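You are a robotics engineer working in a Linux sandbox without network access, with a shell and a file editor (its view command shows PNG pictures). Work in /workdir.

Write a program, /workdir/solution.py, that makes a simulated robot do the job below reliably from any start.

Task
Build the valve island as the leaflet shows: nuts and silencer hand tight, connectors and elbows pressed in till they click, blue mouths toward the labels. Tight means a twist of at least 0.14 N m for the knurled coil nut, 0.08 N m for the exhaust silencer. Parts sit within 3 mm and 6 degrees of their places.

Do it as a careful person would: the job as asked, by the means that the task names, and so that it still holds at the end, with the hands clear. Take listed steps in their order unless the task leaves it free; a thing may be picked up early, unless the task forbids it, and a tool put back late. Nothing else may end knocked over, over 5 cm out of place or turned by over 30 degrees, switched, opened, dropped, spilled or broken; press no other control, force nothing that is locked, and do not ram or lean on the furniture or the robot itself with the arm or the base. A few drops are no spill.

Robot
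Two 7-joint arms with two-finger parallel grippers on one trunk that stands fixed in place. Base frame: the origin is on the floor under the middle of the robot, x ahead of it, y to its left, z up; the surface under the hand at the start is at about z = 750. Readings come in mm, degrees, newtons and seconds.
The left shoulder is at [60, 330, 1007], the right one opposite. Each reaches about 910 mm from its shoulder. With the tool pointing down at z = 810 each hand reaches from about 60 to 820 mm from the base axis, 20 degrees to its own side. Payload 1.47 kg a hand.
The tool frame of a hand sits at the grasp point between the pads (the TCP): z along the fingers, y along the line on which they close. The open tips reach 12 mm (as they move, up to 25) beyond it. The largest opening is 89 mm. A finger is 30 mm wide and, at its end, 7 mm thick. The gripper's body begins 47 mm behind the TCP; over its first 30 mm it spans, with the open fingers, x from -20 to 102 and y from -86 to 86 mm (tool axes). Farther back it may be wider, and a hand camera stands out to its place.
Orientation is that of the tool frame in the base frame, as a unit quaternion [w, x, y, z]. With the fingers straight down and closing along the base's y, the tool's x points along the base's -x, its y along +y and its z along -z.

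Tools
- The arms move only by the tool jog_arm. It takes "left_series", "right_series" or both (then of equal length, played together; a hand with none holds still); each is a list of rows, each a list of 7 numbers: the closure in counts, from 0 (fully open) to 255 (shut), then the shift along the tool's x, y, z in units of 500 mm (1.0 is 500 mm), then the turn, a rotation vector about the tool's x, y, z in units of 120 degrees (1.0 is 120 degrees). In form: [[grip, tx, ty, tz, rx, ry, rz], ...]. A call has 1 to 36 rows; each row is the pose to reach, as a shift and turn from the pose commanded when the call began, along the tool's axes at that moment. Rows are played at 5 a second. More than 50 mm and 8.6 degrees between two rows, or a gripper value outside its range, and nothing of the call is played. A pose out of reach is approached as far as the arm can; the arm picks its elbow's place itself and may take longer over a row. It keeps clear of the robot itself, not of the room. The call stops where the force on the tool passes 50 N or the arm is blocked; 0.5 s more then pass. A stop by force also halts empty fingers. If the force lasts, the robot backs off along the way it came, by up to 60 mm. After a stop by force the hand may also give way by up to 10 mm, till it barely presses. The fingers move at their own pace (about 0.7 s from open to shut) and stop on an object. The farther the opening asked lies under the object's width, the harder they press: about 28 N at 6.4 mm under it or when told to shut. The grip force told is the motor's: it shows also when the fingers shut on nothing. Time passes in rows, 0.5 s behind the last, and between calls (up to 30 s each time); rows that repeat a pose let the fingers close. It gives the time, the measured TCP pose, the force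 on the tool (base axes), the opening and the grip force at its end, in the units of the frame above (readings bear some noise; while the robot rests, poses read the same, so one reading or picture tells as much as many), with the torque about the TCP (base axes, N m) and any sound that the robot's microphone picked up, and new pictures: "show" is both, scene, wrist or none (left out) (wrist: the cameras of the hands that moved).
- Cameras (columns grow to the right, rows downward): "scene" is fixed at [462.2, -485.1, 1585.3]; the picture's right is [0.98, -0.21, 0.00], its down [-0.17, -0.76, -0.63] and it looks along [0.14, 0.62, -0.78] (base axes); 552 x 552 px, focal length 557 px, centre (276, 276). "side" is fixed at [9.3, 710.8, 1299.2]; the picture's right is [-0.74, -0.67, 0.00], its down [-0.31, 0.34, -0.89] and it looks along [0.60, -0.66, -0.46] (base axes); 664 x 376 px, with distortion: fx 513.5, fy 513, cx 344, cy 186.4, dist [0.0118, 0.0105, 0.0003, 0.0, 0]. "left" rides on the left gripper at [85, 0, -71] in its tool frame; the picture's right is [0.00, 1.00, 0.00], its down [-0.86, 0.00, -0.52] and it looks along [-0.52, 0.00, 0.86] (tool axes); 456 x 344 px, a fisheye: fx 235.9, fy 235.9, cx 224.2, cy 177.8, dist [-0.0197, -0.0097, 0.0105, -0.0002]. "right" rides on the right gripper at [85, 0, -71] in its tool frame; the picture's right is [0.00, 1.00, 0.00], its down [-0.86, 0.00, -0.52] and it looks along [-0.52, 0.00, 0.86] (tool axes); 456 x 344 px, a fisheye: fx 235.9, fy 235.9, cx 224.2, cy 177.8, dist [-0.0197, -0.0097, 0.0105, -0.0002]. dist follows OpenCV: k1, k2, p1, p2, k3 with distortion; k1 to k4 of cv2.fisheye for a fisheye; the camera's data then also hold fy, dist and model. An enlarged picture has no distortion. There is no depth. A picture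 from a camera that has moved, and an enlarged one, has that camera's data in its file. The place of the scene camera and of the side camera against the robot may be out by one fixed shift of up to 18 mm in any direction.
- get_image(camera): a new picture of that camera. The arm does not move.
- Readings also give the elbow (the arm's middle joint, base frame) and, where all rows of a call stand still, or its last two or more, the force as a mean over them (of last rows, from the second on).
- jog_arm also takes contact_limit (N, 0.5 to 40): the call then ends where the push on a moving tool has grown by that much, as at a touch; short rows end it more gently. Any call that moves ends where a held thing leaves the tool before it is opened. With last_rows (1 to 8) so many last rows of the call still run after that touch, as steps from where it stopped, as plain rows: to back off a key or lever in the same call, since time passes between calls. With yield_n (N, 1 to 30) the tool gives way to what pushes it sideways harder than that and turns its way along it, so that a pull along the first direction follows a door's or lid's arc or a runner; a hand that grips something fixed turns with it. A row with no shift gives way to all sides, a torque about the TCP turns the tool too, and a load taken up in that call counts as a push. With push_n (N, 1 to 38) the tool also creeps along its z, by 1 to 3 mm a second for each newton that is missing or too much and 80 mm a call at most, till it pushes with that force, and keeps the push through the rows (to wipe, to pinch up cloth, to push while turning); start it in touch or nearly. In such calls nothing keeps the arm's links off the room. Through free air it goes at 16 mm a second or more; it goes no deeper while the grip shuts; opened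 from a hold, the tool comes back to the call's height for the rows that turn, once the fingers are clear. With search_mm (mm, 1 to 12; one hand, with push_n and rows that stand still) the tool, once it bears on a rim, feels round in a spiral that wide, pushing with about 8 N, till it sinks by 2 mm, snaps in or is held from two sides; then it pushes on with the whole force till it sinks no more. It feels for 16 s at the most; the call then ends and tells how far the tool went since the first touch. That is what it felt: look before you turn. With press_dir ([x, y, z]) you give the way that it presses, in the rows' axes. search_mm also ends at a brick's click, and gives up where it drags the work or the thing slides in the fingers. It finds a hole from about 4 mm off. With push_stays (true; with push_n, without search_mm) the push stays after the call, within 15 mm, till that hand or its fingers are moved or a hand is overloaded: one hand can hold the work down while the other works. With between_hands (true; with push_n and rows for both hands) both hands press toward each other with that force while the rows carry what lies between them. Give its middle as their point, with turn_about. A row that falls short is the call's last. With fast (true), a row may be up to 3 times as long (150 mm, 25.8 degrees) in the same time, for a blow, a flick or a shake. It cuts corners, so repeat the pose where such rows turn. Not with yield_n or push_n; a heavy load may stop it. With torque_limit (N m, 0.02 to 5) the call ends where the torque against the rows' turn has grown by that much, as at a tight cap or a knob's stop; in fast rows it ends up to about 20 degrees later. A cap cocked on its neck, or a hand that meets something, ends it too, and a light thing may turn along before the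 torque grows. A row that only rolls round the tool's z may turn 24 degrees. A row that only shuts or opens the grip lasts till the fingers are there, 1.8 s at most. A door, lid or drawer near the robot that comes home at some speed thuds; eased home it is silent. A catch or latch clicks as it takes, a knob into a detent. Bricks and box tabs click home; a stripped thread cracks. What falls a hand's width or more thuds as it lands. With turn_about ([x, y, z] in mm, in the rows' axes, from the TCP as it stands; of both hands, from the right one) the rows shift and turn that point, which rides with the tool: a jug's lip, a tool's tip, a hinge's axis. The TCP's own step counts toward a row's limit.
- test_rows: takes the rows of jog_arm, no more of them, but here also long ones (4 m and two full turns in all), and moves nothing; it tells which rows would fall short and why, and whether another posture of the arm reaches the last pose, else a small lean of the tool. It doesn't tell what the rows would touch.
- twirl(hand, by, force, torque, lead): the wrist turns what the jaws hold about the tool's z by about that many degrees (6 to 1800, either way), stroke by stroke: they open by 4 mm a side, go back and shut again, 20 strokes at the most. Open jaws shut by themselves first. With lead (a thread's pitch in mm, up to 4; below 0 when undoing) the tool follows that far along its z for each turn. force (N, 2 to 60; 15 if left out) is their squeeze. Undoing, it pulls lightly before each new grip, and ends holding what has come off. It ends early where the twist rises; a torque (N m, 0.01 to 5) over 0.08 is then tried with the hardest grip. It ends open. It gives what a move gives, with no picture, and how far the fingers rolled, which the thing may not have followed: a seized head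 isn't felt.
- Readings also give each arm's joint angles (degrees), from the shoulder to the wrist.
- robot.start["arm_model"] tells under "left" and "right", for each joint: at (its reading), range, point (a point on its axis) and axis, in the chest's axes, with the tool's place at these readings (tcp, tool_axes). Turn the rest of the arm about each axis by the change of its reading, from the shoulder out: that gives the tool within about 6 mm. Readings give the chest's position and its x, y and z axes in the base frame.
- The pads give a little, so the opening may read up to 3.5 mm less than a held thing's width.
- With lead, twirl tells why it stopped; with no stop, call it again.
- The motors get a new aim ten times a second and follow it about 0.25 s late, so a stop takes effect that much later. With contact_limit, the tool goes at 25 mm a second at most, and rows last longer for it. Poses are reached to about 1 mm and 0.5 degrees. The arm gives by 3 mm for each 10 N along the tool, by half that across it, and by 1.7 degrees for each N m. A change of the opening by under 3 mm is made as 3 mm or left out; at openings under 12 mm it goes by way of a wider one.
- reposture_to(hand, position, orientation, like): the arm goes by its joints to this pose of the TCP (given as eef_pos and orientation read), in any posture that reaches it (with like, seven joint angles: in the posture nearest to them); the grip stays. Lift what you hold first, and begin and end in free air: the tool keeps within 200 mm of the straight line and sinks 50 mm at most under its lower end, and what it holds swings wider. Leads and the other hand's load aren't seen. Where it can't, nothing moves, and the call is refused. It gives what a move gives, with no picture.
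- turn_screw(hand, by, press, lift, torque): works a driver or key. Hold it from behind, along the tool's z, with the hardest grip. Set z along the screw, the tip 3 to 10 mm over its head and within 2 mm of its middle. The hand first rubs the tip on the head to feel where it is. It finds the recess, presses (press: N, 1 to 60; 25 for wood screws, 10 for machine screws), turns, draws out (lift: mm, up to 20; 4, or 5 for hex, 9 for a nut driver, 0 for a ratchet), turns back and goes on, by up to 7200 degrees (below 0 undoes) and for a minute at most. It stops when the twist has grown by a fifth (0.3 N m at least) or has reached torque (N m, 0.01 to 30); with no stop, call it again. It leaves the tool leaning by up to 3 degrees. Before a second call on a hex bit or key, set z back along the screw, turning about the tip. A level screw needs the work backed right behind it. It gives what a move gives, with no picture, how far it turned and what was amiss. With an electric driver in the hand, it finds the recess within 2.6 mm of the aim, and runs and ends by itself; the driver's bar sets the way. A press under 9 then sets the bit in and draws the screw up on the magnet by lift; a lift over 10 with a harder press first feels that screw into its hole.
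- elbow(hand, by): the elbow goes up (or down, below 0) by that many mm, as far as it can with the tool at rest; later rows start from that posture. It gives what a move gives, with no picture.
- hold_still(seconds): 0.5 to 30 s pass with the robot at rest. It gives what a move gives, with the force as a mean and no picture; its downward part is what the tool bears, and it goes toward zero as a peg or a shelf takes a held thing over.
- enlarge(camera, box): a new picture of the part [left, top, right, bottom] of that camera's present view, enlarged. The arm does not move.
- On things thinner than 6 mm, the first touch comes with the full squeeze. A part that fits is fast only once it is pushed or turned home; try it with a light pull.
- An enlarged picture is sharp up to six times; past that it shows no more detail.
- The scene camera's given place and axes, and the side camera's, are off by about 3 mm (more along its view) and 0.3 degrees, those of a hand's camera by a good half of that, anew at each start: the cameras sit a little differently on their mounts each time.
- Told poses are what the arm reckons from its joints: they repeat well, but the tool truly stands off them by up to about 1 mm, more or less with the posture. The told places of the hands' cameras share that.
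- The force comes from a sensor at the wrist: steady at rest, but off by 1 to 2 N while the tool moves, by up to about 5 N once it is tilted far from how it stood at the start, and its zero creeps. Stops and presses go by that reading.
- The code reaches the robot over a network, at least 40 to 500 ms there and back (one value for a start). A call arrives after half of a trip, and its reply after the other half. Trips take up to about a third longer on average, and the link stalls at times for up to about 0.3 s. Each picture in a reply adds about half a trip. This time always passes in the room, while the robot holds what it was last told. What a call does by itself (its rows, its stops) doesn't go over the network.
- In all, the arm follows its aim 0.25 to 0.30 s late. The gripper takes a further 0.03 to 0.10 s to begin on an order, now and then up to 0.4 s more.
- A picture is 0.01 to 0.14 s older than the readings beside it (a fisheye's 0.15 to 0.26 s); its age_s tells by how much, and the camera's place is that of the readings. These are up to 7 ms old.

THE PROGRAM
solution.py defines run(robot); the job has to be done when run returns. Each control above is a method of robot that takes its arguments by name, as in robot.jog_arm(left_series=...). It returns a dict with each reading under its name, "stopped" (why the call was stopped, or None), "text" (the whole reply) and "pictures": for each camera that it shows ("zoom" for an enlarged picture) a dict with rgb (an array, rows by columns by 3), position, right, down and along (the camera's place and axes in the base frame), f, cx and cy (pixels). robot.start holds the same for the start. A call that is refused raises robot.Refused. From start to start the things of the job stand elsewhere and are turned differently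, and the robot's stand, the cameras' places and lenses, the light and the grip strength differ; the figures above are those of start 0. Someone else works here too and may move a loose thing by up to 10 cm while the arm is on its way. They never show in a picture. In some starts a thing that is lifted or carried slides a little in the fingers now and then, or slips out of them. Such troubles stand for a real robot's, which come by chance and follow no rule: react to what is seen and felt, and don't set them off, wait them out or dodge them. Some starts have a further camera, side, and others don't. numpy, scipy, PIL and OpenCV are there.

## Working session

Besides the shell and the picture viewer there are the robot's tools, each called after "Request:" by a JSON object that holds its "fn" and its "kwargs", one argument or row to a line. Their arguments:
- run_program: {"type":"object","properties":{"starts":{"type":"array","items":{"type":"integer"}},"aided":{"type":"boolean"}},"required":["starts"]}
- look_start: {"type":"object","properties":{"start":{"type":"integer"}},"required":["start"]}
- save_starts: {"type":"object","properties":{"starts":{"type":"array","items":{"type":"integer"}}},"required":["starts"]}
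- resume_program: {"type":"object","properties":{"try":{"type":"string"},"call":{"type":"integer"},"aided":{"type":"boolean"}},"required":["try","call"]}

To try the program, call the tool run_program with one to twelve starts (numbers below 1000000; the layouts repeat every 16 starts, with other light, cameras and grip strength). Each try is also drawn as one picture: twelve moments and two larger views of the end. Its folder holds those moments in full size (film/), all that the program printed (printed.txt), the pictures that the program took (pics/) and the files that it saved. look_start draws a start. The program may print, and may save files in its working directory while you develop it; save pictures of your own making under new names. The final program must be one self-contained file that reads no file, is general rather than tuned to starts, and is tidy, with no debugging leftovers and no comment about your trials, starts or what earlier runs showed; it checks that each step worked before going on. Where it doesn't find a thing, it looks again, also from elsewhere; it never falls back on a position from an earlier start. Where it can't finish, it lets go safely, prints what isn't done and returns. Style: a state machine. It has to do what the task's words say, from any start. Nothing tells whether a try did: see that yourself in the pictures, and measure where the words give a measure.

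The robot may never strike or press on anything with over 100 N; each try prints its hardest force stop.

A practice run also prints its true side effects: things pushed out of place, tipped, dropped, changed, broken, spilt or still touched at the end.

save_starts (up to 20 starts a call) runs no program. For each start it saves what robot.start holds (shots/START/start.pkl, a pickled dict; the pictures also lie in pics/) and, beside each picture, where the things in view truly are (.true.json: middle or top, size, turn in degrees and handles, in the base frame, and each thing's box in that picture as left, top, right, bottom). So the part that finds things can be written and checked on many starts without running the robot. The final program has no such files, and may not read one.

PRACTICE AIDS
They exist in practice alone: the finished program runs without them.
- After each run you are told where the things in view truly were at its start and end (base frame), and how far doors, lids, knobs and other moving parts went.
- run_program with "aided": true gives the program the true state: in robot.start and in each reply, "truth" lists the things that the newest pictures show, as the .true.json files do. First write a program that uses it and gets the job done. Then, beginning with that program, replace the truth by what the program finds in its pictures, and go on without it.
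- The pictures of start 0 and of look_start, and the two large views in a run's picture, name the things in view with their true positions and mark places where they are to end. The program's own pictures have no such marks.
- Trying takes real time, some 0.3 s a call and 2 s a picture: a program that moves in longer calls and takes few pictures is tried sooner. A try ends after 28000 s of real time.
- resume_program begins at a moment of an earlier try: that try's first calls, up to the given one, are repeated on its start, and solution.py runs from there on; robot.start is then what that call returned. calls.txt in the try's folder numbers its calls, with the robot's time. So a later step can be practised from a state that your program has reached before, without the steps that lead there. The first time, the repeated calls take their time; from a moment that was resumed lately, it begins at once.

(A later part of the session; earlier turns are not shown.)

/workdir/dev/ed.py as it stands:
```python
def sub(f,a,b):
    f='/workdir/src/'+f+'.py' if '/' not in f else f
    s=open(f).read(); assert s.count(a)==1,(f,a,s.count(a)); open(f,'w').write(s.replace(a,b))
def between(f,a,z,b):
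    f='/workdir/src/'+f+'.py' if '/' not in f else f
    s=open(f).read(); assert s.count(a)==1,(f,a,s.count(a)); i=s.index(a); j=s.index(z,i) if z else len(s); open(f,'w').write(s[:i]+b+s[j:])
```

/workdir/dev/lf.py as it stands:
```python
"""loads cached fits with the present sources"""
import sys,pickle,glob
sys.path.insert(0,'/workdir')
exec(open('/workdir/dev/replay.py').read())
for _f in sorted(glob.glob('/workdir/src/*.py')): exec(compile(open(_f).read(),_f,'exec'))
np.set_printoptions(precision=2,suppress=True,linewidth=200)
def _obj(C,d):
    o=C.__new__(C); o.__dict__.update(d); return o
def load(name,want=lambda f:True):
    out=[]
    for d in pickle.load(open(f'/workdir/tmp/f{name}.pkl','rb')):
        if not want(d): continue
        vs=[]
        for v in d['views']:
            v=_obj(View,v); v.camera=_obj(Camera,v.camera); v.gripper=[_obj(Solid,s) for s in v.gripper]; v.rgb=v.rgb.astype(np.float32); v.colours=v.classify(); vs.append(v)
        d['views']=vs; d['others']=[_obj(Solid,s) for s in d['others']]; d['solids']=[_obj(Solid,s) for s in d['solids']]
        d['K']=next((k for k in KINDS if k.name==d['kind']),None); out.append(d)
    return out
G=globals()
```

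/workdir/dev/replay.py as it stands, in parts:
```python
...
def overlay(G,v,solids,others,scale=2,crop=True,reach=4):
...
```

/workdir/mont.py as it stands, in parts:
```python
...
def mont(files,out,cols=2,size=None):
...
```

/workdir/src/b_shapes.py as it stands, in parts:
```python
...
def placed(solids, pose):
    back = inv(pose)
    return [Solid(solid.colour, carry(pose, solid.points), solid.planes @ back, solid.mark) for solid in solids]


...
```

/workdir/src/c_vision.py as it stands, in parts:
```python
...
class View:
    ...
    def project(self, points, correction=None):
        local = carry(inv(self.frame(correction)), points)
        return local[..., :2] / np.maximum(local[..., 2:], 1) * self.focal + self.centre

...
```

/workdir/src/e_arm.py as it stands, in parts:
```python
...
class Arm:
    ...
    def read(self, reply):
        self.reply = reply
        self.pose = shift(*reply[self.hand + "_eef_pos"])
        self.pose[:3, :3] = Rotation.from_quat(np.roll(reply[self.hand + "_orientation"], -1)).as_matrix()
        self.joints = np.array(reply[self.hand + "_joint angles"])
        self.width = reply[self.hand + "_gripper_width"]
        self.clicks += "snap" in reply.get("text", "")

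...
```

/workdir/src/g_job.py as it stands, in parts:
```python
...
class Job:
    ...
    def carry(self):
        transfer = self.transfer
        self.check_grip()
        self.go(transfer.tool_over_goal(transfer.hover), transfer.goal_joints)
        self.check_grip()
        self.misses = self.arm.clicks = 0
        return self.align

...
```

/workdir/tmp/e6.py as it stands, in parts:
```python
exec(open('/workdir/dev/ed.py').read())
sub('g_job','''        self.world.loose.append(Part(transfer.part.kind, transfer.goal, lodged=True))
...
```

Request:
{"fn": "run_program", "kwargs": {
  "starts": [116,121,124,126],
  "aided": true
}}

```text
start 116: the program ran to its end; ended at 1851 s after 901 calls; force stops 0; side effects: none; picture: runs/039_start116/film.png
truly, at the start (base frame, mm): valve coil middle [339.0, 291.0, 765.0], turned -178.0 degrees; valve coil middle [480.0, 317.0, 765.0], turned 54.0 degrees; valve coil middle [599.0, 399.0, 765.0], turned 120.0 degrees; valve coil middle [392.0, 439.0, 765.0], turned 157.0 degrees; knurled coil nut middle [625.0, 187.0, 756.0], turned -97.0 degrees; knurled coil nut middle [688.0, -96.0, 756.0], turned -154.0 degrees; knurled coil nut middle [584.0, -76.0, 756.0], turned 74.0 degrees; knurled coil nut middle [646.0, 136.0, 756.0], turned -134.0 degrees; coil connector middle [460.0, -151.0, 761.0], turned 81.0 degrees; coil connector middle [703.0, 28.0, 761.0], turned 69.0 degrees; coil connector middle [408.0, 161.0, 761.0], turned 24.0 degrees; coil connector middle [359.0, 78.0, 761.0], turned 134.0 degrees; air elbow middle [701.0, -187.0, 757.0], turned -110.0 degrees; air elbow middle [616.0, 300.0, 757.0], turned -33.0 degrees; air elbow middle [554.0, -278.0, 757.0], turned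 109.0 degrees; air elbow middle [413.0, -92.0, 757.0], turned 88.0 degrees
truly, at the end (base frame, mm): valve coil middle [527.0, 26.0, 797.0], turned -90.0 degrees; valve coil middle [527.0, 161.0, 797.0], turned -90.0 degrees; valve coil middle [526.0, 116.0, 797.0], turned -91.0 degrees; valve coil middle [527.0, 71.0, 797.0], turned -90.0 degrees; knurled coil nut middle [512.0, 116.0, 818.0], turned -120.0 degrees; knurled coil nut middle [512.0, 71.0, 818.0], turned -57.0 degrees; knurled coil nut middle [512.0, 26.0, 818.0], turned 101.0 degrees; knurled coil nut middle [512.0, 161.0, 818.0], turned -74.0 degrees; coil connector middle [543.0, 26.0, 807.0], turned -90.0 degrees; coil connector middle [543.0, 71.0, 807.0], turned -90.0 degrees; coil connector middle [542.0, 116.0, 807.0], turned -91.0 degrees; coil connector middle [543.0, 161.0, 807.0], turned 90.0 degrees; air elbow middle [472.0, 71.0, 789.0], turned -90.0 degrees; air elbow middle [472.0, 116.0, 789.0], turned -90.0 degrees; air elbow middle [472.0, 26.0, 789.0], turned -90.0 degrees; air elbow middle [472.0, 161.0, 789.0], turned -90.0 degrees
The valve island is built.

start 121: the program ran to its end; ended at 2191 s after 1265 calls; force stops 0; side effects: none; picture: runs/039_start121/film.png
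truly, at the start (base frame, mm): valve coil middle [478.0, 214.0, 765.0], turned 164.0 degrees; valve coil middle [684.0, 69.0, 765.0], turned 60.0 degrees; valve coil middle [690.0, -7.0, 765.0], turned 93.0 degrees; valve coil middle [612.0, 305.0, 765.0], turned -46.0 degrees; knurled coil nut middle [558.0, -294.0, 756.0], turned -31.0 degrees; knurled coil nut middle [428.0, -239.0, 756.0], turned -142.0 degrees; knurled coil nut middle [738.0, -56.0, 756.0], turned 115.0 degrees; knurled coil nut middle [677.0, 153.0, 756.0], turned 41.0 degrees; coil connector middle [621.0, -265.0, 761.0], turned -23.0 degrees; coil connector middle [424.0, -5.0, 761.0], turned 11.0 degrees; coil connector middle [478.0, -289.0, 761.0], turned 1.0 degrees; coil connector middle [561.0, -450.0, 761.0], turned 97.0 degrees; air elbow middle [478.0, -153.0, 760.0], turned -148.0 degrees; air elbow middle [359.0, -259.0, 757.0], turned 50.0 degrees; air elbow middle [750.0, -341.0, 757.0], turned -139.0 degrees; air elbow middle [611.0, -342.0, 757.0], turned -156.0 degrees
truly, at the end (base frame, mm): valve coil middle [577.0, -33.0, 797.0], turned -90.0 degrees; valve coil middle [577.0, 12.0, 797.0], turned -90.0 degrees; valve coil middle [577.0, -123.0, 797.0], turned -90.0 degrees; valve coil middle [577.0, -78.0, 797.0], turned -90.0 degrees; knurled coil nut middle [562.0, 12.0, 818.0], turned 123.0 degrees; knurled coil nut middle [562.0, -78.0, 818.0], turned -125.0 degrees; knurled coil nut middle [562.0, -123.0, 818.0], turned 51.0 degrees; knurled coil nut middle [562.0, -33.0, 818.0], turned 35.0 degrees; coil connector middle [593.0, 12.0, 807.0], turned 89.0 degrees; coil connector middle [593.0, -33.0, 808.0], turned -90.0 degrees; coil connector middle [593.0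, -123.0, 807.0], turned 89.0 degrees; coil connector middle [593.0, -78.0, 808.0], turned -90.0 degrees; air elbow middle [523.0, -33.0, 789.0], turned -91.0 degrees; air elbow middle [523.0, -78.0, 789.0], turned -91.0 degrees; air elbow middle [523.0, -123.0, 789.0], turned -90.0 degrees; air elbow middle [523.0, 12.0, 789.0], turned -90.0 degrees
carry: the arm was stopped on its way
carry: the arm was stopped on its way
grasp: the part isn't held as it should be
carry: the arm was stopped on its way
back_off: the part doesn't go in
The valve island is built.

start 124: the program ran to its end; ended at 1710 s after 879 calls; force stops 0; side effects: none; picture: runs/039_start124/film.png
truly, at the start (base frame, mm): valve coil middle [710.0, 409.0, 765.0], turned -143.0 degrees; valve coil middle [429.0, 375.0, 765.0], turned -26.0 degrees; valve coil middle [575.0, 330.0, 765.0], turned 102.0 degrees; valve coil middle [421.0, 126.0, 765.0], turned 130.0 degrees; knurled coil nut middle [721.0, 135.0, 756.0], turned -154.0 degrees; knurled coil nut middle [511.0, -21.0, 756.0], turned -72.0 degrees; knurled coil nut middle [769.0, 245.0, 756.0], turned -119.0 degrees; knurled coil nut middle [736.0, 335.0, 756.0], turned -94.0 degrees; coil connector middle [641.0, -71.0, 761.0], turned 47.0 degrees; coil connector middle [618.0, -204.0, 761.0], turned 120.0 degrees; coil connector middle [538.0, -87.0, 761.0], turned 53.0 degrees; coil connector middle [430.0, 25.0, 761.0], turned -176.0 degrees; air elbow middle [679.0, -137.0, 757.0], turned 32.0 degrees; air elbow middle [500.0, 85.0, 757.0], turned 61.0 degrees; air elbow middle [505.0, 247.0, 757.0], turned 72.0 degrees; air elbow middle [724.0, 10.0, 776.0], turned -46.0 degrees
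truly, at the end (base frame, mm): valve coil middle [627.0, 122.0, 797.0], turned -90.0 degrees; valve coil middle [627.0, 77.0, 797.0], turned -90.0 degrees; valve coil middle [627.0, 167.0, 797.0], turned -90.0 degrees; valve coil middle [627.0, 212.0, 797.0], turned -90.0 degrees; knurled coil nut middle [612.0, 212.0, 818.0], turned -117.0 degrees; knurled coil nut middle [612.0, 77.0, 818.0], turned -47.0 degrees; knurled coil nut middle [612.0, 167.0, 818.0], turned -148.0 degrees; knurled coil nut middle [612.0, 122.0, 818.0], turned -117.0 degrees; coil connector middle [643.0, 122.0, 808.0], turned -90.0 degrees; coil connector middle [643.0, 167.0, 808.0], turned -90.0 degrees; coil connector middle [643.0, 77.0, 808.0], turned -90.0 degrees; coil connector middle [643.0, 212.0, 808.0], turned -90.0 degrees; air elbow middle [573.0, 122.0, 789.0], turned -90.0 degrees; air elbow middle [573.0, 167.0, 789.0], turned -89.0 degrees; air elbow middle [573.0, 77.0, 789.0], turned -90.0 degrees; air elbow middle [573.0, 212.0, 789.0], turned -90.0 degrees
The valve island is built.

start 126: the program crashed; ended at 159 s after 71 calls; force stops 0; side effects: none; picture: runs/039_start126/film.png
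truly, at the start (base frame, mm): valve coil middle [621.0, 204.0, 765.0], turned 109.0 degrees; valve coil middle [512.0, 247.0, 765.0], turned 100.0 degrees; valve coil middle [730.0, -8.0, 765.0], turned 161.0 degrees; valve coil middle [478.0, 185.0, 765.0], turned 64.0 degrees; knurled coil nut middle [561.0, 326.0, 756.0], turned 39.0 degrees; knurled coil nut middle [371.0, 146.0, 756.0], turned -38.0 degrees; knurled coil nut middle [675.0, 99.0, 756.0], turned -78.0 degrees; knurled coil nut middle [637.0, 21.0, 756.0], turned 120.0 degrees; coil connector middle [670.0, -65.0, 761.0], turned 142.0 degrees; coil connector middle [541.0, -230.0, 761.0], turned -73.0 degrees; coil connector middle [673.0, -125.0, 761.0], turned 56.0 degrees; coil connector middle [400.0, -53.0, 761.0], turned 106.0 degrees; air elbow middle [724.0, -197.0, 757.0], turned 131.0 degrees; air elbow middle [455.0, -231.0, 757.0], turned -122.0 degrees; air elbow middle [368.0, 39.0, 757.0], turned -141.0 degrees; air elbow middle [585.0, -100.0, 759.0], turned 15.0 degrees
truly, at the end (base frame, mm): valve coil middle [621.0, 204.0, 765.0], turned 109.0 degrees; valve coil middle [512.0, 247.0, 765.0], turned 100.0 degrees; valve coil middle [730.0, -8.0, 765.0], turned 161.0 degrees; valve coil middle [478.0, 185.0, 765.0], turned 64.0 degrees; knurled coil nut middle [561.0, 326.0, 756.0], turned 39.0 degrees; knurled coil nut middle [371.0, 146.0, 756.0], turned -38.0 degrees; knurled coil nut middle [675.0, 99.0, 756.0], turned -78.0 degrees; knurled coil nut middle [637.0, 21.0, 756.0], turned 120.0 degrees; coil connector middle [670.0, -65.0, 761.0], turned 142.0 degrees; coil connector middle [541.0, -230.0, 761.0], turned -73.0 degrees; coil connector middle [673.0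, -125.0, 761.0], turned 56.0 degrees; coil connector middle [400.0, -53.0, 761.0], turned 106.0 degrees; air elbow middle [724.0, -197.0, 757.0], turned 131.0 degrees; air elbow middle [455.0, -231.0, 757.0], turned -122.0 degrees; air elbow middle [368.0, 39.0, 757.0], turned -141.0 degrees; air elbow middle [585.0, -100.0, 759.0], turned 15.0 degrees
Traceback (most recent call last):
  File "solution.py", line 1940, in run
    try: JOB.run()
         ~~~~~~~^^
  File "solution.py", line 1423, in run
    state = state()
  File "solution.py", line 1931, in state
    if name in ('calibrate', 'search', 'survey', 'look_closer', 'shove'): log('   ', self.world.manifold[:3, 3], self.world.strip[:3, 3], [(p.kind.name + '*' * p.lodged, p.middle.round().astype(int).tolist()) for p in self.world.loose], 'riddles', [r.round().tolist() for r in self.world.riddles])
                                                                                                                                                          ~~~~^~~~~~~~~~
TypeError: can't multiply sequence by non-int of type 'numpy.bool'
```

```bash
cd /workdir && python3 - <<'E'
exec(open('/workdir/dev/ed.py').read())
sub('/workdir/dev/spy.py',"'*' * p.lodged","'*' * int(p.lodged)")
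E
python3 dev/sum.py 039; grep -n -B12 -A3 "^SETBACK" runs/039_start121/log.txt | cut -c1-260 | head -120
```

```text
039_start116 ["END t1850 cpu87 calls 901 real {'reposture_to': 321, 'hold_still': 158, 'enlarge': 161, 'jog_arm': 1812, 'jog_arm+search': 182}"] The valve island is built.
    coil seat l-0.0 l27.0>-0.2(-1.2,0.7) l0.1 l27.4>0.1(-0.1,1.6) | coil table 1 | nut seat l5.6 l6.4 r6.3 r6.0 | sile hole l-0.2 | sile seat r3.9 | conn table 6 | conn seat l5.3 l6.5 r5.5 r5.5 | elbo hole l0.3 l-0.4 r0.1 r0.1 | elbo seat l15.6>1.4(0.6,0.3) r14.0>1.3(-0.6,-0.8) r14.7>1.4(-0.3,0.) r14.4>1.4(-0.9,0.4) | elbo table 2
    min support {'calibrate_came': 0.81, 'measure_hold': 0.6, 'measure_seat': 0.38, 'sits_well': 0.74, 'align': 0.91, 'review': 0.84} reach 33 grasp 31
039_start121 ["END t2191 cpu194 calls 1265 real {'reposture_to': 498, 'hold_still': 246, 'enlarge': 260, 'jog_arm': 1814, 'jog_arm+search': 107}"] The valve island is built.
    coil seat l0.4 l26.3>-0.3(-1.,0.5) l-0.8 l0.1 | coil table 2 | nut seat r5.7 l6.7 l6.3 l5.8 | nut table 2 | sile hole r-0.6 | sile seat r4.2 | conn table 6 | conn seat r8.6>8.9(1.4,0.2) r7.3>8.5(4.1,0.3) r10.1>9.8(0.6,1.3) r6.4 l5.6 r5.3 r5.6 | elbo hole r0.3 r6.0>-2.4(-0.5,0.5) r6.5>-2.0(1.3,-1.4) r0.3 | elbo seat r13.4>0.4(0.,-0.3) r14.1>1.0(-0.1,0.) r1.4 r14.4>0.9(-0.2,0.) | elbo table 3
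    min support {'calibrate_came': 0.69, 'measure_hold': 0.12, 'measure_seat': 0.32, 'sits_well': 0.57, 'align': 0.96, 'review': 0.8} reach 43 grasp 39
    #101 SETBACK carry the arm was stopped on its way [coil]
    #103 search t177 [coil]
    #187 SETBACK carry the arm was stopped on its way [coil]
    #189 search t333 [coil]
    #325 SETBACK grasp the part isn't held as it should be [nut]
    #327 search t570 [nut]
    #599 SETBACK carry the arm was stopped on its way [nut]
    #601 search t1045 [nut]
    #841 back_off t1459 [connector]
    #847 back_off t1485 [connector]
    #854 back_off t1501 [connector]
    #855 SETBACK back_off the part doesn't go in [connector]
    #855 put_down t1502 [connector]
039_start124 ["END t1710 cpu88 calls 879 real {'reposture_to': 270, 'hold_still': 141, 'enlarge': 155, 'jog_arm': 1679, 'jog_arm+search': 66}"] The valve island is built.
    coil seat l0.0 l27.3>-0.2(-0.5,0.5) l-0.4 l0.2 | nut seat l6.3 l6.2 l6.1 l6.3 | sile table 1 | sile hole l0.1 | sile seat r4.0 | conn table 6 | conn seat l5.7 l6.6 l6.1 l6.0 | elbo hole l4.4>-9.9(-1.3,0.6) r0.3 r0.1 r7.2>-1.3(0.6,-2.9) | elbo seat l14.5>1.2(-0.7,0.1) r14.4>1.3(-1.4,0.9) r1.4 r1.3 | elbo table 1
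    min support {'calibrate_came': 0.84, 'measure_hold': 0.51, 'measure_seat': 0.36, 'sits_well': 0.69, 'align': 0.97, 'review': 0.85} reach 33 grasp 30
039_start126 [] TypeError: can't multiply sequence by non-int of type 'numpy.bool'
    
    min support {'calibrate_came': 0.86} reach 0 grasp 0
    #69 Traceback (most recent call last): [None]
73-choose t157 cpu29  
74-reach t157 cpu29 left coil [477.2 215.3 765. ] up[0. 0. 1.] -> seat [562.3 -33.3 782. ] pen0 
75-    #92 jog l t159 r1 [561.6  11.8 865.5] F[-0.1, -0.2, 0.4] M0.0 w30.1/0.1 J[29, 29, 4, 94, -2, 56, -146]  
76-    #93 rep l t161 r1 [481.6 229.8 844.9] F[-0.3, -0.1, 0.7] M0.0 w30.1/0.0 J[14, 4, -1, 135, 0, 42, -94]  
77-grasp t162 cpu30 left coil [478.1 213.6 765. ] up[0. 0. 1.] -> seat [562.3 -33.3 782. ] pen0 TRUTH [478.0, 214.0, 765.0] yaw 164.0 tilt 0 z [750.0, 780.0] vs [478.1 213.6 765. ]
78-    #96 jog l t164 r1 [482.8 227.7 830.4] F[-0.2, -0.2, 0.9] M-0.01 w30.1/0.1 J[15, 6, -1, 135, 0, 39, -93]  
79-    #97 jog l t167 r2 [482.  228.5 785.3] F[0.0, 0.1, 0.6] M0.0 w30.1/0.0 J[14, 12, -1, 136, 0, 32, -93] {'contact_limit': 5.0} 
80-    #98 jog l t168 r2 [481.9 227.2 785.3] F[-0.1, 0.5, 0.7] M0.0 w22.1/27.4 J[14, 12, -1, 136, 0, 32, -93]  
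81-    #99 jog l t170 r2 [482.5 228.  803.2] F[-0.4, 0.2, 0.1] M0.0 w22.1/28.2 J[14, 10, -1, 136, 0, 35, -93] {'contact_limit': 12} 
82-carry t170 cpu30  
83-    #100 jog l t171 r1 [481.8 228.  835.8] F[-0.4, -0.3, 0.1] M0.0 w22.1/27.7 J[14, 5, 0, 135, 0, 40, -93]  
84-    #101 rep l t172 r2 [500.6 199.8 843.6] F[-0.9, -0.9, 0.6] M0.0 w0.0/22.6 J[16, 8, 0, 129, 0, 43, -78]  stopped (left hand): the held thing left the tool; the commanded pose 
85:SETBACK carry the arm was stopped on its way
86-recover t172 cpu30  
87-    #102 jog l t174 r1 [500.8 202.2 843.2] F[-0.1, 0.2, 0.9] M0.0 w30.1/0.0 J[16, 8, 0, 129, 0, 43, -78]  
88-    #103 jog l t177 r2 [501.3 205.  889. ] F[0.0, 0.2, 0.0] M0.0 w30.1/0.1 J[16, 4, 0, 126, 0, 50, -78] {'contact_limit': 28.0} 
--
140-    TRUTH [576.0, -33.0, 797.0] yaw -90.0 tilt 0 z [782.0, 812.0] vs [577.1 -33.1 796.9]
141-choose t316 cpu62  
142-reach t316 cpu62 left coil [612.1 304.5 765. ] up[0. 0. 1.] -> seat [561.7 -77.9 782. ] pen0 
143-    #179 jog l t317 r1 [562.  -32.8 867.3] F[-0.5, 0.5, 0.7] M-0.01 w30.1/0.0 J[36, 34, 0, 86, 0, 59, 36]  
144-    #180 rep l t319 r2 [601.  294.6 845.5] F[-0.1, 0.1, 0.8] M-0.01 w30.1/0.0 J[4, 22, 0, 110, 0, 48, 48]  
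145-grasp t320 cpu63 left coil [612.5 305.1 765. ] up[0. 0. 1.] -> seat [561.7 -77.9 782. ] pen0 TRUTH [612.0, 305.0, 765.0] yaw -46.0 tilt 0 z [750.0, 780.0] vs [612.5 305.1 765. ]
146-    #183 jog l t322 r2 [601.9 294.3 830.1] F[0.1, 0.0, 0.6] M0.0 w30.1/0.0 J[4, 23, 0, 110, 0, 46, 48]  
147-    #184 jog l t325 r2 [601.6 294.3 784.8] F[-0.2, 0.2, 0.5] M-0.01 w30.1/0.0 J[4, 28, 0, 111, 0, 40, 48] {'contact_limit': 5.0} 
148-    #185 jog l t326 r2 [601.6 294.4 784.8] F[-0.3, 0.3, 0.7] M-0.01 w22.1/28.1 J[4, 28, 0, 111, 0, 40, 48]  
149-    #186 jog l t328 r2 [601.5 294.4 802.9] F[0.0, 0.0, 0.1] M-0.01 w22.1/28.3 J[4, 26, -1, 111, 0, 43, 48] {'contact_limit': 12} 
150-carry t328 cpu63  
151-    #187 jog l t329 r1 [602.1 294.2 835.3] F[0.0, 0.2, 0.5] M0.0 w0.0/22.2 J[4, 23, -1, 110, 0, 47, 48]  stopped in row 2 (left hand): the held thing left the tool; the comman
152:SETBACK carry the arm was stopped on its way
153-recover t329 cpu63  
154-    #188 jog l t330 r1 [601.9 294.2 835.1] F[0.2, 0.4, 0.5] M0.0 w30.1/0.1 J[4, 23, -1, 110, 0, 47, 48]  
155-    #189 jog l t333 r2 [601.8 294.4 890.6] F[-0.1, -0.2, 0.9] M-0.01 w30.1/0.1 J[4, 18, -1, 107, 0, 55, 48] {'contact_limit': 28.0} 
--
275-    fit measure_seat #317 support 0.70 moved [ 0.  -0.1 -0.4] [ 0.   0.  -0.1]
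276-    fit sits_well #317 support 0.80 moved [-0.2 -0.  -1.1] [ 0.1  0.1 -0.1]
277-    TRUTH [577.0, -123.0, 797.0] yaw -90.0 tilt 0 z [782.0, 812.0] vs [ 576.7 -122.9  796.4]
278-choose t548 cpu90  
279-reach t548 cpu90 right nut [ 557.  -293.5  756.5] up[0. 0. 1.] -> seat [562.3  12.  812. ] pen0 
280-    #318 rep l t552 r3 [ 304.8  444.3 1017.7] F[0.4, -0.6, 0.3] M-0.01 w30.4/0.1 J[-25, -42, 0, 144, 0, 78, 41]  
281-    #319 jog r t553 r1 [ 304.2 -444.1 1017.4] F[-0.5, -0.7, -0.7] M-0.02 w28.8/0.1 J[-24, -42, -1, 144, 0, 78, -96]  
282-    #320 rep r t556 r2 [ 557.  -294.2  836.9] F[-0.7, -0.5, -1.0] M-0.01 w28.8/0.0 J[3, 15, 1, 121, 0, 44, -107]  
283-grasp t557 cpu91 right nut [ 556.9 -293.2  756.5] up[0. 0. 1.] -> seat [562.3  12.  812. ] pen0 TRUTH [558.0, -294.0, 756.0] yaw -31.0 tilt 0 z [750.0, 763.0] vs [ 556.9 -293.2  756.5]
284-    #323 jog r t560 r2 [ 557.2 -293.3  822.8] F[-0.7, -0.7, -0.4] M-0.01 w28.8/0.1 J[3, 17, 1, 121, 0, 42, -104]  
285-    #324 jog r t562 r4 [ 557.1 -292.9  777.4] F[-0.1, -0.8, -0.6] M-0.01 w28.8/0.1 J[3, 22, 1, 122, 0, 35, -103] {'contact_limit': 5.0} 
286-    #325 jog r t564 r2 [ 557.1 -292.9  777.4] F[-0.2, -0.8, -0.6] M-0.01 w0.0/23.4 J[3, 22, 1, 122, 0, 35, -103]  
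287:SETBACK grasp the part isn't held as it should be
288-recover t564 cpu91  
289-    #326 jog r t565 r2 [ 557.1 -292.9  777.4] F[-0.6, -0.8, -0.7] M-0.01 w28.8/0.0 J[3, 22, 1, 122, 0, 35, -103]  
290-    #327 jog r t570 r7 [ 557.5 -293.   890.2] F[-0.6, -0.8, -0.6] M-0.01 w28.8/0.0 J[2, 10, 2, 118, 0, 52, -104] {'contact_limit': 28.0} 
--
552-    #587 jog r t1024 r1 [557.9 135.6 828.6] F[-1.4, -0.5, -1.3] M-0.03 w28.8/0.0 J[40, 41, 2, 86, 5, 40, -21]  
553-    #588 rep r t1026 r1 [559.6 139.9 836.8] F[-0.7, -1.1, -1.2] M0.01 w28.8/0.1 J[43, 52, 1, 60, -1, 67, -56]  
554-reach t1027 cpu122 right nut [560.  141.  756.5] up[0. 0. 1.] -> seat [ 562.1 -123.   812. ] pen0 
555-    #591 jog r t1029 r1 [559.8 139.9 837.2] F[-0.8, -0.9, -1.3] M0.01 w28.8/0.1 J[43, 52, 1, 60, -1, 67, -56]  
556-    #592 rep r t1030 r1 [559.6 141.2 837.1] F[-0.7, -0.9, -1.1] M0.0 w28.8/0.1 J[42, 53, 2, 60, -2, 68, -86]  
557-grasp t1032 cpu122 right nut [559.8 141.  756.5] up[0. 0. 1.] -> seat [ 562.1 -123.   812. ] pen0 TRUTH [561.0, 140.0, 756.0] yaw 145.0 tilt 0 z [750.0, 763.0] vs [559.8 141.  756.5]
558-    #595 jog r t1034 r1 [559.9 140.8 822.1] F[-1.1, -1.0, -0.7] M0.01 w28.8/0.1 J[42, 54, 2, 61, -2, 66, -83]  
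559-    #596 jog r t1037 r2 [560.  141.1 777.5] F[-1.0, -1.0, -1.1] M0.0 w28.8/0.1 J[42, 57, 2, 62, -2, 61, -82] {'contact_limit': 5.0} 
560-    #597 jog r t1038 r1 [560.  141.1 777.5] F[-1.0, -1.1, -0.8] M0.01 w20.8/28.0 J[42, 57, 2, 62, -2, 61, -82]  
561-    #598 jog r t1040 r1 [560.1 140.7 794.9] F[-1.0, -0.6, -0.9] M0.0 w20.8/27.7 J[42, 56, 2, 62, -2, 63, -82] {'contact_limit': 12} 
562-carry t1040 cpu122  
563-    #599 jog r t1041 r1 [559.6 141.2 842.7] F[-0.7, -1.1, -1.1] M0.0 w0.0/22.2 J[42, 52, 3, 59, -2, 68, -82]  stopped in row 3 (right hand): the held thing left the tool; the comma
564:SETBACK carry the arm was stopped on its way
565-recover t1041 cpu122  
566-    #600 jog r t1042 r1 [559.6 141.1 842.7] F[-0.8, -1.1, -1.0] M0.0 w28.8/0.2 J[42, 52, 3, 59, -2, 68, -82]  
567-    #601 jog r t1045 r2 [559.3 141.3 890.4] F[-0.8, -0.7, -1.0] M0.0 w28.8/0.2 J[42, 51, 3, 54, -2, 75, -82] {'contact_limit': 28.0} 
--
864-    fit measure_seat #850 support 0.35 moved [-0.6 -0.2  0. ] [ 0.   0.  -0.2]
865-    TRUTH [593.0, 11.0, 830.0] yaw 90.0 tilt 1 z [816.0, 844.0] vs [596.   11.4 832.1] goal [593.4  12.1 793.7] -90.4
866-lower t1488 cpu154  
867-    #851 jog r t1492 r5 [594.1  10.3 835.9] F[1.8, -1.6, -0.5] M0.03 w22.1/27.8 J[32, 40, 1, 83, -1, 58, 33]  
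868-    #852 jog r t1493 r2 [593.8  12.6 838.2] F[1.4, -1.8, -0.9] M0.03 w22.1/27.5 J[32, 40, 1, 82, -1, 58, 34]  
869-    #853 jog r t1495 r4 [594.2  13.5 835.5] F[0.1, -1.4, -0.2] M-0.01 w22.1/27.9 J[32, 40, 1, 82, -1, 58, 34] {'contact_limit': 10.0} stopped in row 10 (right hand): CONTACT now lies on the row's line, as
870-    height 10.1 off [0.1 1.3]
871-feel t1495 cpu154  
872-    #854 jog r t1501 r10 [594.7  13.5 835.2] F[0.7, -0.9, 0.1] M-0.01 w22.1/28.0 J[32, 40, 1, 82, -1, 58, 33] {'search_mm': 3} stopped in row 2 (right hand): it sank and bears again, or is held fro
873-    height 9.8 off [0.6 1.3]
874-back_off t1501 cpu154  
875-    #855 jog r t1502 r3 [594.9  13.6 853.6] F[-0.9, -1.1, -1.0] M0.0 w22.1/27.9 J[32, 39, 1, 81, -1, 61, 33] {'contact_limit': 10.0} 
876:SETBACK back_off the part doesn't go in
877-recover t1502 cpu154  
878-put_down t1502 cpu154  
879-carry t1502 cpu155  
```

```bash
cd /workdir && sed -n 800,905p runs/039_start121/log.txt | sed -E 's/ J\[[^]]*\]//; s/ +/ /g' | cut -c1-230; python3 dev/cache.py 039_start121 > tmp/a.txt 2>&1; cat tmp/a.txt
```

```text
 #821 jog r t1421 r1 [ 500.8 -361.5 776.8] F[0.1, -0.9, 0.2] M-0.04 w35.2/0.0 
 #822 jog r t1423 r1 [ 500.9 -361.1 827. ] F[0.7, -0.7, 0.1] M-0.09 w35.2/0.3 
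choose t1423 cpu148 
reach t1423 cpu148 right connector [ 500. -380. 763.4] up[0. 0. 1.] -> seat [593.4 12.6 794. ] pen0 
 #823 jog r t1424 r1 [ 501. -361.2 827. ] F[0.8, -0.6, 0.3] M-0.11 w30.1/0.0 
 #824 jog r t1425 r1 [ 500.4 -361.5 854.7] F[0.9, -0.9, 0.1] M-0.14 w30.1/0.1 
 #825 rep r t1428 r2 [ 468.3 -362.7 823.9] F[-0.1, -1.1, 0.4] M-0.04 w30.1/0.2 
 #826 rep r t1430 r1 [ 503.2 -380.1 855. ] F[-0.4, -1.2, -0.9] M-0.01 w30.1/0.1 
 #827 jog r t1431 r1 [ 503. -379.6 841. ] F[-0.7, -0.9, -0.7] M0.0 w30.1/0.0 
grasp t1432 cpu148 right connector [ 501.2 -380.2 763.4] up[0. 0. 1.] -> seat [593.4 12.6 794. ] pen0 TRUTH [500.0, -380.0, 763.0] yaw 90.0 tilt 0 z [750.0, 777.0] vs [ 501.2 -380.2 763.4]
 #830 jog r t1434 r1 [ 504.5 -379.9 825.7] F[-0.8, -1.1, -0.4] M-0.01 w30.1/0.1 
 #831 jog r t1437 r2 [ 504.2 -379.8 781.1] F[-0.5, -1.1, -0.7] M-0.01 w30.1/0.2 {'contact_limit': 5.0} 
 #832 jog r t1438 r1 [ 504.2 -379.8 781.2] F[-0.6, -1.0, -0.4] M-0.01 w22.1/27.7 
 #833 jog r t1440 r1 [ 503.8 -379.8 799. ] F[-0.5, -1.1, -1.0] M-0.01 w22.1/28.0 {'contact_limit': 12} 
carry t1440 cpu148 
 #834 jog r t1441 r1 [ 504.4 -379.9 831.1] F[-0.7, -1.3, -1.1] M-0.01 w22.1/28.2 
 #835 rep r t1444 r3 [596.5 11. 881.2] F[-0.5, -1.1, -1.2] M-0.01 w22.1/28.3 
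 #836 jog r t1446 r3 [596.5 12.5 853.5] F[-0.7, -1.1, -0.8] M0.0 w22.1/27.9 
align t1446 cpu148 
 fit measure_hold #838 support 0.61 moved [ 0.9 -0.1 0. ] [ 0. 0. -0.]
 fit <genexpr> #838 support 0.61 moved [ 1.2 -0. -0.3] [ 0. -1. 0.]
 fit <genexpr> #838 support 0.60 moved [ 7.1 -0. -0. ] [-0. -0.9 0. ]
 fit <genexpr> #838 support 0.62 moved [-4.8 -0. -0.4] [ 0. -1. 0.]
 fit <genexpr> #838 support 0.60 moved [ 1.2 -0. -0.3] [-0. 14. -0.]
 fit <genexpr> #838 support 0.60 moved [ 1.1 -0. -0.2] [ 0. -15.9 0. ]
 fit measure_seat #838 support 0.53 moved [ 0.6 -0.2 -0.3] [ 0. 0. -0.]
 fit measure_seat #838 support 0.44 moved [-0.7 -0.1 0. ] [ 0. 0. -0.2]
 TRUTH [593.0, 13.0, 836.0] yaw 90.0 tilt 0 z [822.0, 849.0] vs [594.5 12.7 835.8] goal [593.3 12.2 793.7] -90.5
lower t1447 cpu151 
 #839 jog r t1450 r4 [595.6 11.8 838.1] F[-0.6, -1.1, -0.9] M0.0 w22.1/28.0 
 #840 jog r t1453 r5 [596.7 11.9 833.6] F[-0.1, -1.4, 0.1] M0.0 w22.1/28.1 {'contact_limit': 10.0} stopped in row 11 (right hand): CONTACT now lies on the row's line, as
 height 8.6 off [ 1.2 -0.2]
feel t1453 cpu151 
 #841 jog r t1459 r11 [596.9 12.3 833.9] F[-0.6, -2.1, 1.0] M0.0 w22.1/28.0 {'search_mm': 3} stopped in row 2 (right hand): it sank and bears again, or is held fro
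 height 8.9 off [1.4 0.2]
back_off t1459 cpu151 
 #842 jog r t1461 r3 [596.4 12.5 853. ] F[-1.0, -1.1, -1.0] M-0.01 w22.1/27.5 {'contact_limit': 10.0} 
align t1461 cpu151 
 fit measure_hold #844 support 0.62 moved [1.5 0. 0.3] [-0. 0. -0.1]
 fit <genexpr> #844 support 0.61 moved [0.5 0.2 1.6] [ 0. 0.1 -0.1]
 fit <genexpr> #844 support 0.47 moved [3.9 0.1 3.9] [ 0. -1.8 -0.1]
 fit <genexpr> #844 support 0.63 moved [-5.1 0.2 1.1] [ 0. -0.2 -0. ]
 fit <genexpr> #844 support 0.62 moved [0.6 0.2 1.4] [-0. 14.9 -0. ]
 fit <genexpr> #844 support 0.61 moved [0.5 0.1 1.6] [ 0. -14.9 -0. ]
 fit measure_seat #844 support 0.52 moved [-0.2 -0. -0.1] [0. 0. 0.2]
 fit measure_seat #844 support 0.39 moved [-0.6 -0.2 0. ] [ 0. 0. -0.]
 TRUTH [593.0, 12.0, 833.0] yaw 89.0 tilt 1 z [819.0, 846.0] vs [595.7 12.2 834.7] goal [593.3 12.2 793.9] -90.2
lower t1462 cpu152 
 #845 jog r t1465 r4 [593.8 11.9 838. ] F[0.7, -0.7, -0.3] M0.0 w22.1/28.3 
 #846 jog r t1468 r5 [595.6 12.1 832.8] F[2.5, 0.1, -1.8] M-0.01 w22.1/28.1 {'contact_limit': 10.0} stopped in row 12 (right hand): CONTACT now lies on the row's line, as
 height 7.3 off [ 1.7 -0. ]
feel t1468 cpu152 
 #847 jog r t1485 r33 [598. 12.4 834. ] F[0.3, -0.5, 3.5] M-0.02 w22.1/27.4 {'search_mm': 3} 
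 height 8.5 off [4.1 0.3]
back_off t1485 cpu152 
 #848 jog r t1487 r3 [597.4 11.7 850.3] F[-1.2, -1.2, -0.7] M-0.01 w22.1/27.3 {'contact_limit': 10.0} 
align t1487 cpu152 
 fit measure_hold #850 support 0.60 moved [-0.1 0.1 0.2] [-0. 0. -0.]
 fit <genexpr> #850 support 0.62 moved [-1.2 0.2 1.5] [-0. 0.1 0. ]
 fit <genexpr> #850 support 0.63 moved [4.6 0.2 1.7] [ 0. 0.1 -0. ]
 fit <genexpr> #850 support 0.63 moved [-7.2 0.2 1.5] [0. 0.1 0. ]
 fit <genexpr> #850 support 0.63 moved [-1.3 0.2 1.6] [-0. 15.1 0. ]
 fit <genexpr> #850 support 0.63 moved [-1.3 0.2 1.6] [ 0. -14.8 0. ]
 fit measure_seat #850 support 0.53 moved [ 0.1 0. -0.3] [ 0. 0. -0.]
 fit measure_seat #850 support 0.35 moved [-0.6 -0.2 0. ] [ 0. 0. -0.2]
 TRUTH [593.0, 11.0, 830.0] yaw 90.0 tilt 1 z [816.0, 844.0] vs [596. 11.4 832.1] goal [593.4 12.1 793.7] -90.4
lower t1488 cpu154 
 #851 jog r t1492 r5 [594.1 10.3 835.9] F[1.8, -1.6, -0.5] M0.03 w22.1/27.8 
 #852 jog r t1493 r2 [593.8 12.6 838.2] F[1.4, -1.8, -0.9] M0.03 w22.1/27.5 
 #853 jog r t1495 r4 [594.2 13.5 835.5] F[0.1, -1.4, -0.2] M-0.01 w22.1/27.9 {'contact_limit': 10.0} stopped in row 10 (right hand): CONTACT now lies on the row's line, as
 height 10.1 off [0.1 1.3]
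feel t1495 cpu154 
 #854 jog r t1501 r10 [594.7 13.5 835.2] F[0.7, -0.9, 0.1] M-0.01 w22.1/28.0 {'search_mm': 3} stopped in row 2 (right hand): it sank and bears again, or is held fro
 height 9.8 off [0.6 1.3]
back_off t1501 cpu154 
 #855 jog r t1502 r3 [594.9 13.6 853.6] F[-0.9, -1.1, -1.0] M0.0 w22.1/27.9 {'contact_limit': 10.0} 
SETBACK back_off the part doesn't go in
recover t1502 cpu154 
put_down t1502 cpu154 
carry t1502 cpu155 
 #856 jog r t1504 r2 [594.6 13.4 880.5] F[-0.9, -1.1, -0.8] M-0.01 w22.1/28.7 
 #857 rep r t1506 r2 [ 503.6 -380.1 833.3] F[-0.8, -1.2, -0.7] M0.01 w22.1/28.2 
align t1506 cpu155 
 TRUTH [500.0, -380.0, 813.0] yaw 90.0 tilt 1 z [799.0, 827.0] vs [ 500.6 -380.2 815.8] goal [ 500. -380. 753.] -90.0
lower t1508 cpu155 
 #860 jog r t1509 r1 [ 503.1 -379.7 798.9] F[-1.2, -1.4, -0.4] M0.0 w22.1/28.3 
 #861 jog r t1513 r3 [ 503.8 -380.1 783.9] F[-0.7, -1.2, -0.6] M0.01 w22.1/27.4 {'contact_limit': 10.0} stopped in row 17 (right hand): CONTACT now lies on the row's line, as
 height -0.0 off [ 0.8 -0.1]
release t1513 cpu155 
 #862 jog r t1514 r1 [ 503.9 -380.1 783.9] F[-1.0, -1.3, -0.5] M0.0 w30.7/0.1 
 #863 jog r t1516 r1 [ 504.2 -380.1 833.7] F[-0.8, -1.2, -0.2] M-0.01 w30.7/0.1 
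choose t1516 cpu155 
reach t1516 cpu155 right connector [ 500. -380. 763.4] up[0. 0. 1.] -> seat [594. 12.4 794. ] pen0 
 #864 jog r t1517 r1 [ 504. -380.1 833.5] F[-0.8, -1.0, -0.4] M-0.01 w30.7/0.0 
 #865 rep r t1518 r1 [ 503.4 -379.8 840.6] F[-0.8, -1.4, -0.3] M-0.01 w30.7/0.1 
grasp t1520 cpu155 right connector [ 500.7 -379.8 763.4] up[0. 0. 1.] -> seat [594. 12.4 794. ] pen0 TRUTH [500.0, -380.0, 763.0] yaw 90.0 tilt 0 z [750.0, 777.0] vs [ 500.7 -379.8 763.4]
 #868 jog r t1522 r1 [ 504. -380. 825.1] F[-1.2, -1.4, -0.3] M0.0 w30.7/0.1 
 #869 jog r t1524 r2 [ 504.1 -379.8 780.5] F[-1.2, -1.2, -0.4] M-0.01 w30.7/0.0 {'contact_limit': 5.0} 
 #870 jog r t1526 r1 [ 504.1 -379.8 780.6] F[-1.0, -1.3, -0.6] M-0.01 w22.1/27.9 
 #871 jog r t1527 r2 [ 504.3 -379.8 798. ] F[-0.7, -1.2, -0.5] M0.0 w22.1/27.9 {'contact_limit': 12} 
carry t1527 cpu155 
 #872 jog r t1528 r1 [ 503.9 -380.1 830.4] F[-1.0, -1.0, -0.7] M-0.01 w22.1/27.5 
 #873 rep r t1531 r3 [597.9 11.8 880.1] F[-1.2, -1.2, -0.9] M-0.01 w22.1/28.0 
 #874 jog r t1533 r3 [597.6 12.8 852.7] F[-1.0, -1.2, -0.4] M-0.01 w22.1/27.9 
align t1533 cpu155 
 fit measure_hold #876 support 0.12 moved [ 0.3 -0.1 0. ] [ 0. -0. 0.]
carry: the arm was stopped on its way
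carry: the arm was stopped on its way
grasp: the part isn't held as it should be
carry: the arm was stopped on its way
back_off: the part doesn't go in
The valve island is built.
1021
```

```bash
cd /workdir && cat > tmp/t22.py <<'E'
exec(open('/workdir/dev/lf.py').read())
F=load(sys.argv[1],lambda d:d['who']==sys.argv[2] and d['kind']==sys.argv[3])
ims=[]
for d in F:
    v=d['views'][0]; K=d['K']
    print(d['n'],d['hand'],round(d['out'][1],2))
    im=overlay(G,v,placed(K.solids,d['out'][0]),d['others'],3,crop=False); c=(v.project(carry(d['out'][0],K.middle))+.5)*3
    ims.append(cv2.getRectSubPix(im,(700,700),tuple(map(float,c))))
mont(ims,'/workdir/tmp/m.png',4,450)
E
python3 tmp/t22.py 039_start121 measure_hold connector; sed -n 905,925p runs/039_start121/log.txt | sed -E 's/ J\[[^]]*\]//; s/ +/ /g' | cut -c1-230
```

```text
838 right 0.61
844 right 0.62
850 right 0.6
876 right 0.12
939 left 0.64
981 right 0.6
1024 right 0.66
 fit measure_hold #876 support 0.12 moved [ 0.3 -0.1 0. ] [ 0. -0. 0.]
 fit <genexpr> #876 support 0.63 moved [ 1.5 -0. 2.7] [0. 0.5 0. ]
 fit <genexpr> #876 support 0.20 moved [-0.1 0.1 -0.8] [-0. 16.8 -0.1]
 fit <genexpr> #876 support 0.61 moved [-4.4 -0. 2.7] [ 0. 0.5 -0. ]
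 fit <genexpr> #876 support 0.61 moved [ 1.5 -0.1 2.7] [ 0. 15.3 -0. ]
 fit <genexpr> #876 support 0.65 moved [ 1.5 -0.1 2.6] [ 0. -14.3 0.1]
 fit measure_seat #876 support 0.53 moved [-0.3 0.3 0. ] [0. 0. 0.1]
 fit measure_seat #876 support 0.32 moved [-0.7 -0.2 0. ] [ 0. 0. -0.5]
 TRUTH [594.0, 13.0, 832.0] yaw 90.0 tilt 1 z [818.0, 846.0] vs [595.7 12.7 832.8] goal [592.9 12.2 794. ] -90.7
lower t1534 cpu158 
 #877 jog r t1538 r6 [595.6 12.3 840.7] F[-1.2, -1.2, -0.9] M0.0 w22.1/27.5 
 #878 jog r t1541 r6 [596.7 12. 833.6] F[-0.5, -1.4, 0.1] M0.0 w22.1/28.1 {'contact_limit': 10.0} stopped in row 13 (right hand): CONTACT now lies on the row's line, as
 height 6.4 off [ 1.6 -0.1]
press t1541 cpu158 
 #879 jog r t1546 r12 [597. 12.3 828. ] F[-0.5, -1.0, 0.3] M-0.01 w22.1/27.5 {'contact_limit': 28.0} stopped in row 24 (right hand): CONTACT now lies on the row's line, as heard: snap
 #880 jog r t1548 r2 [597.1 12.3 828. ] F[-4.6, -2.3, 1.9] M-0.02 w22.1/27.7 
 height 0.8 off [2. 0.2]
release t1548 cpu158 
 #881 jog r t1549 r3 [597.1 12.3 827.9] F[-1.4, -1.4, -0.2] M-0.02 w30.1/0.0 
 #882 jog r t1551 r1 [598.6 12.5 877.9] F[-1.2, -1.1, 0.0] M-0.01 w30.1/0.2 
inspect t1551 cpu158 
```

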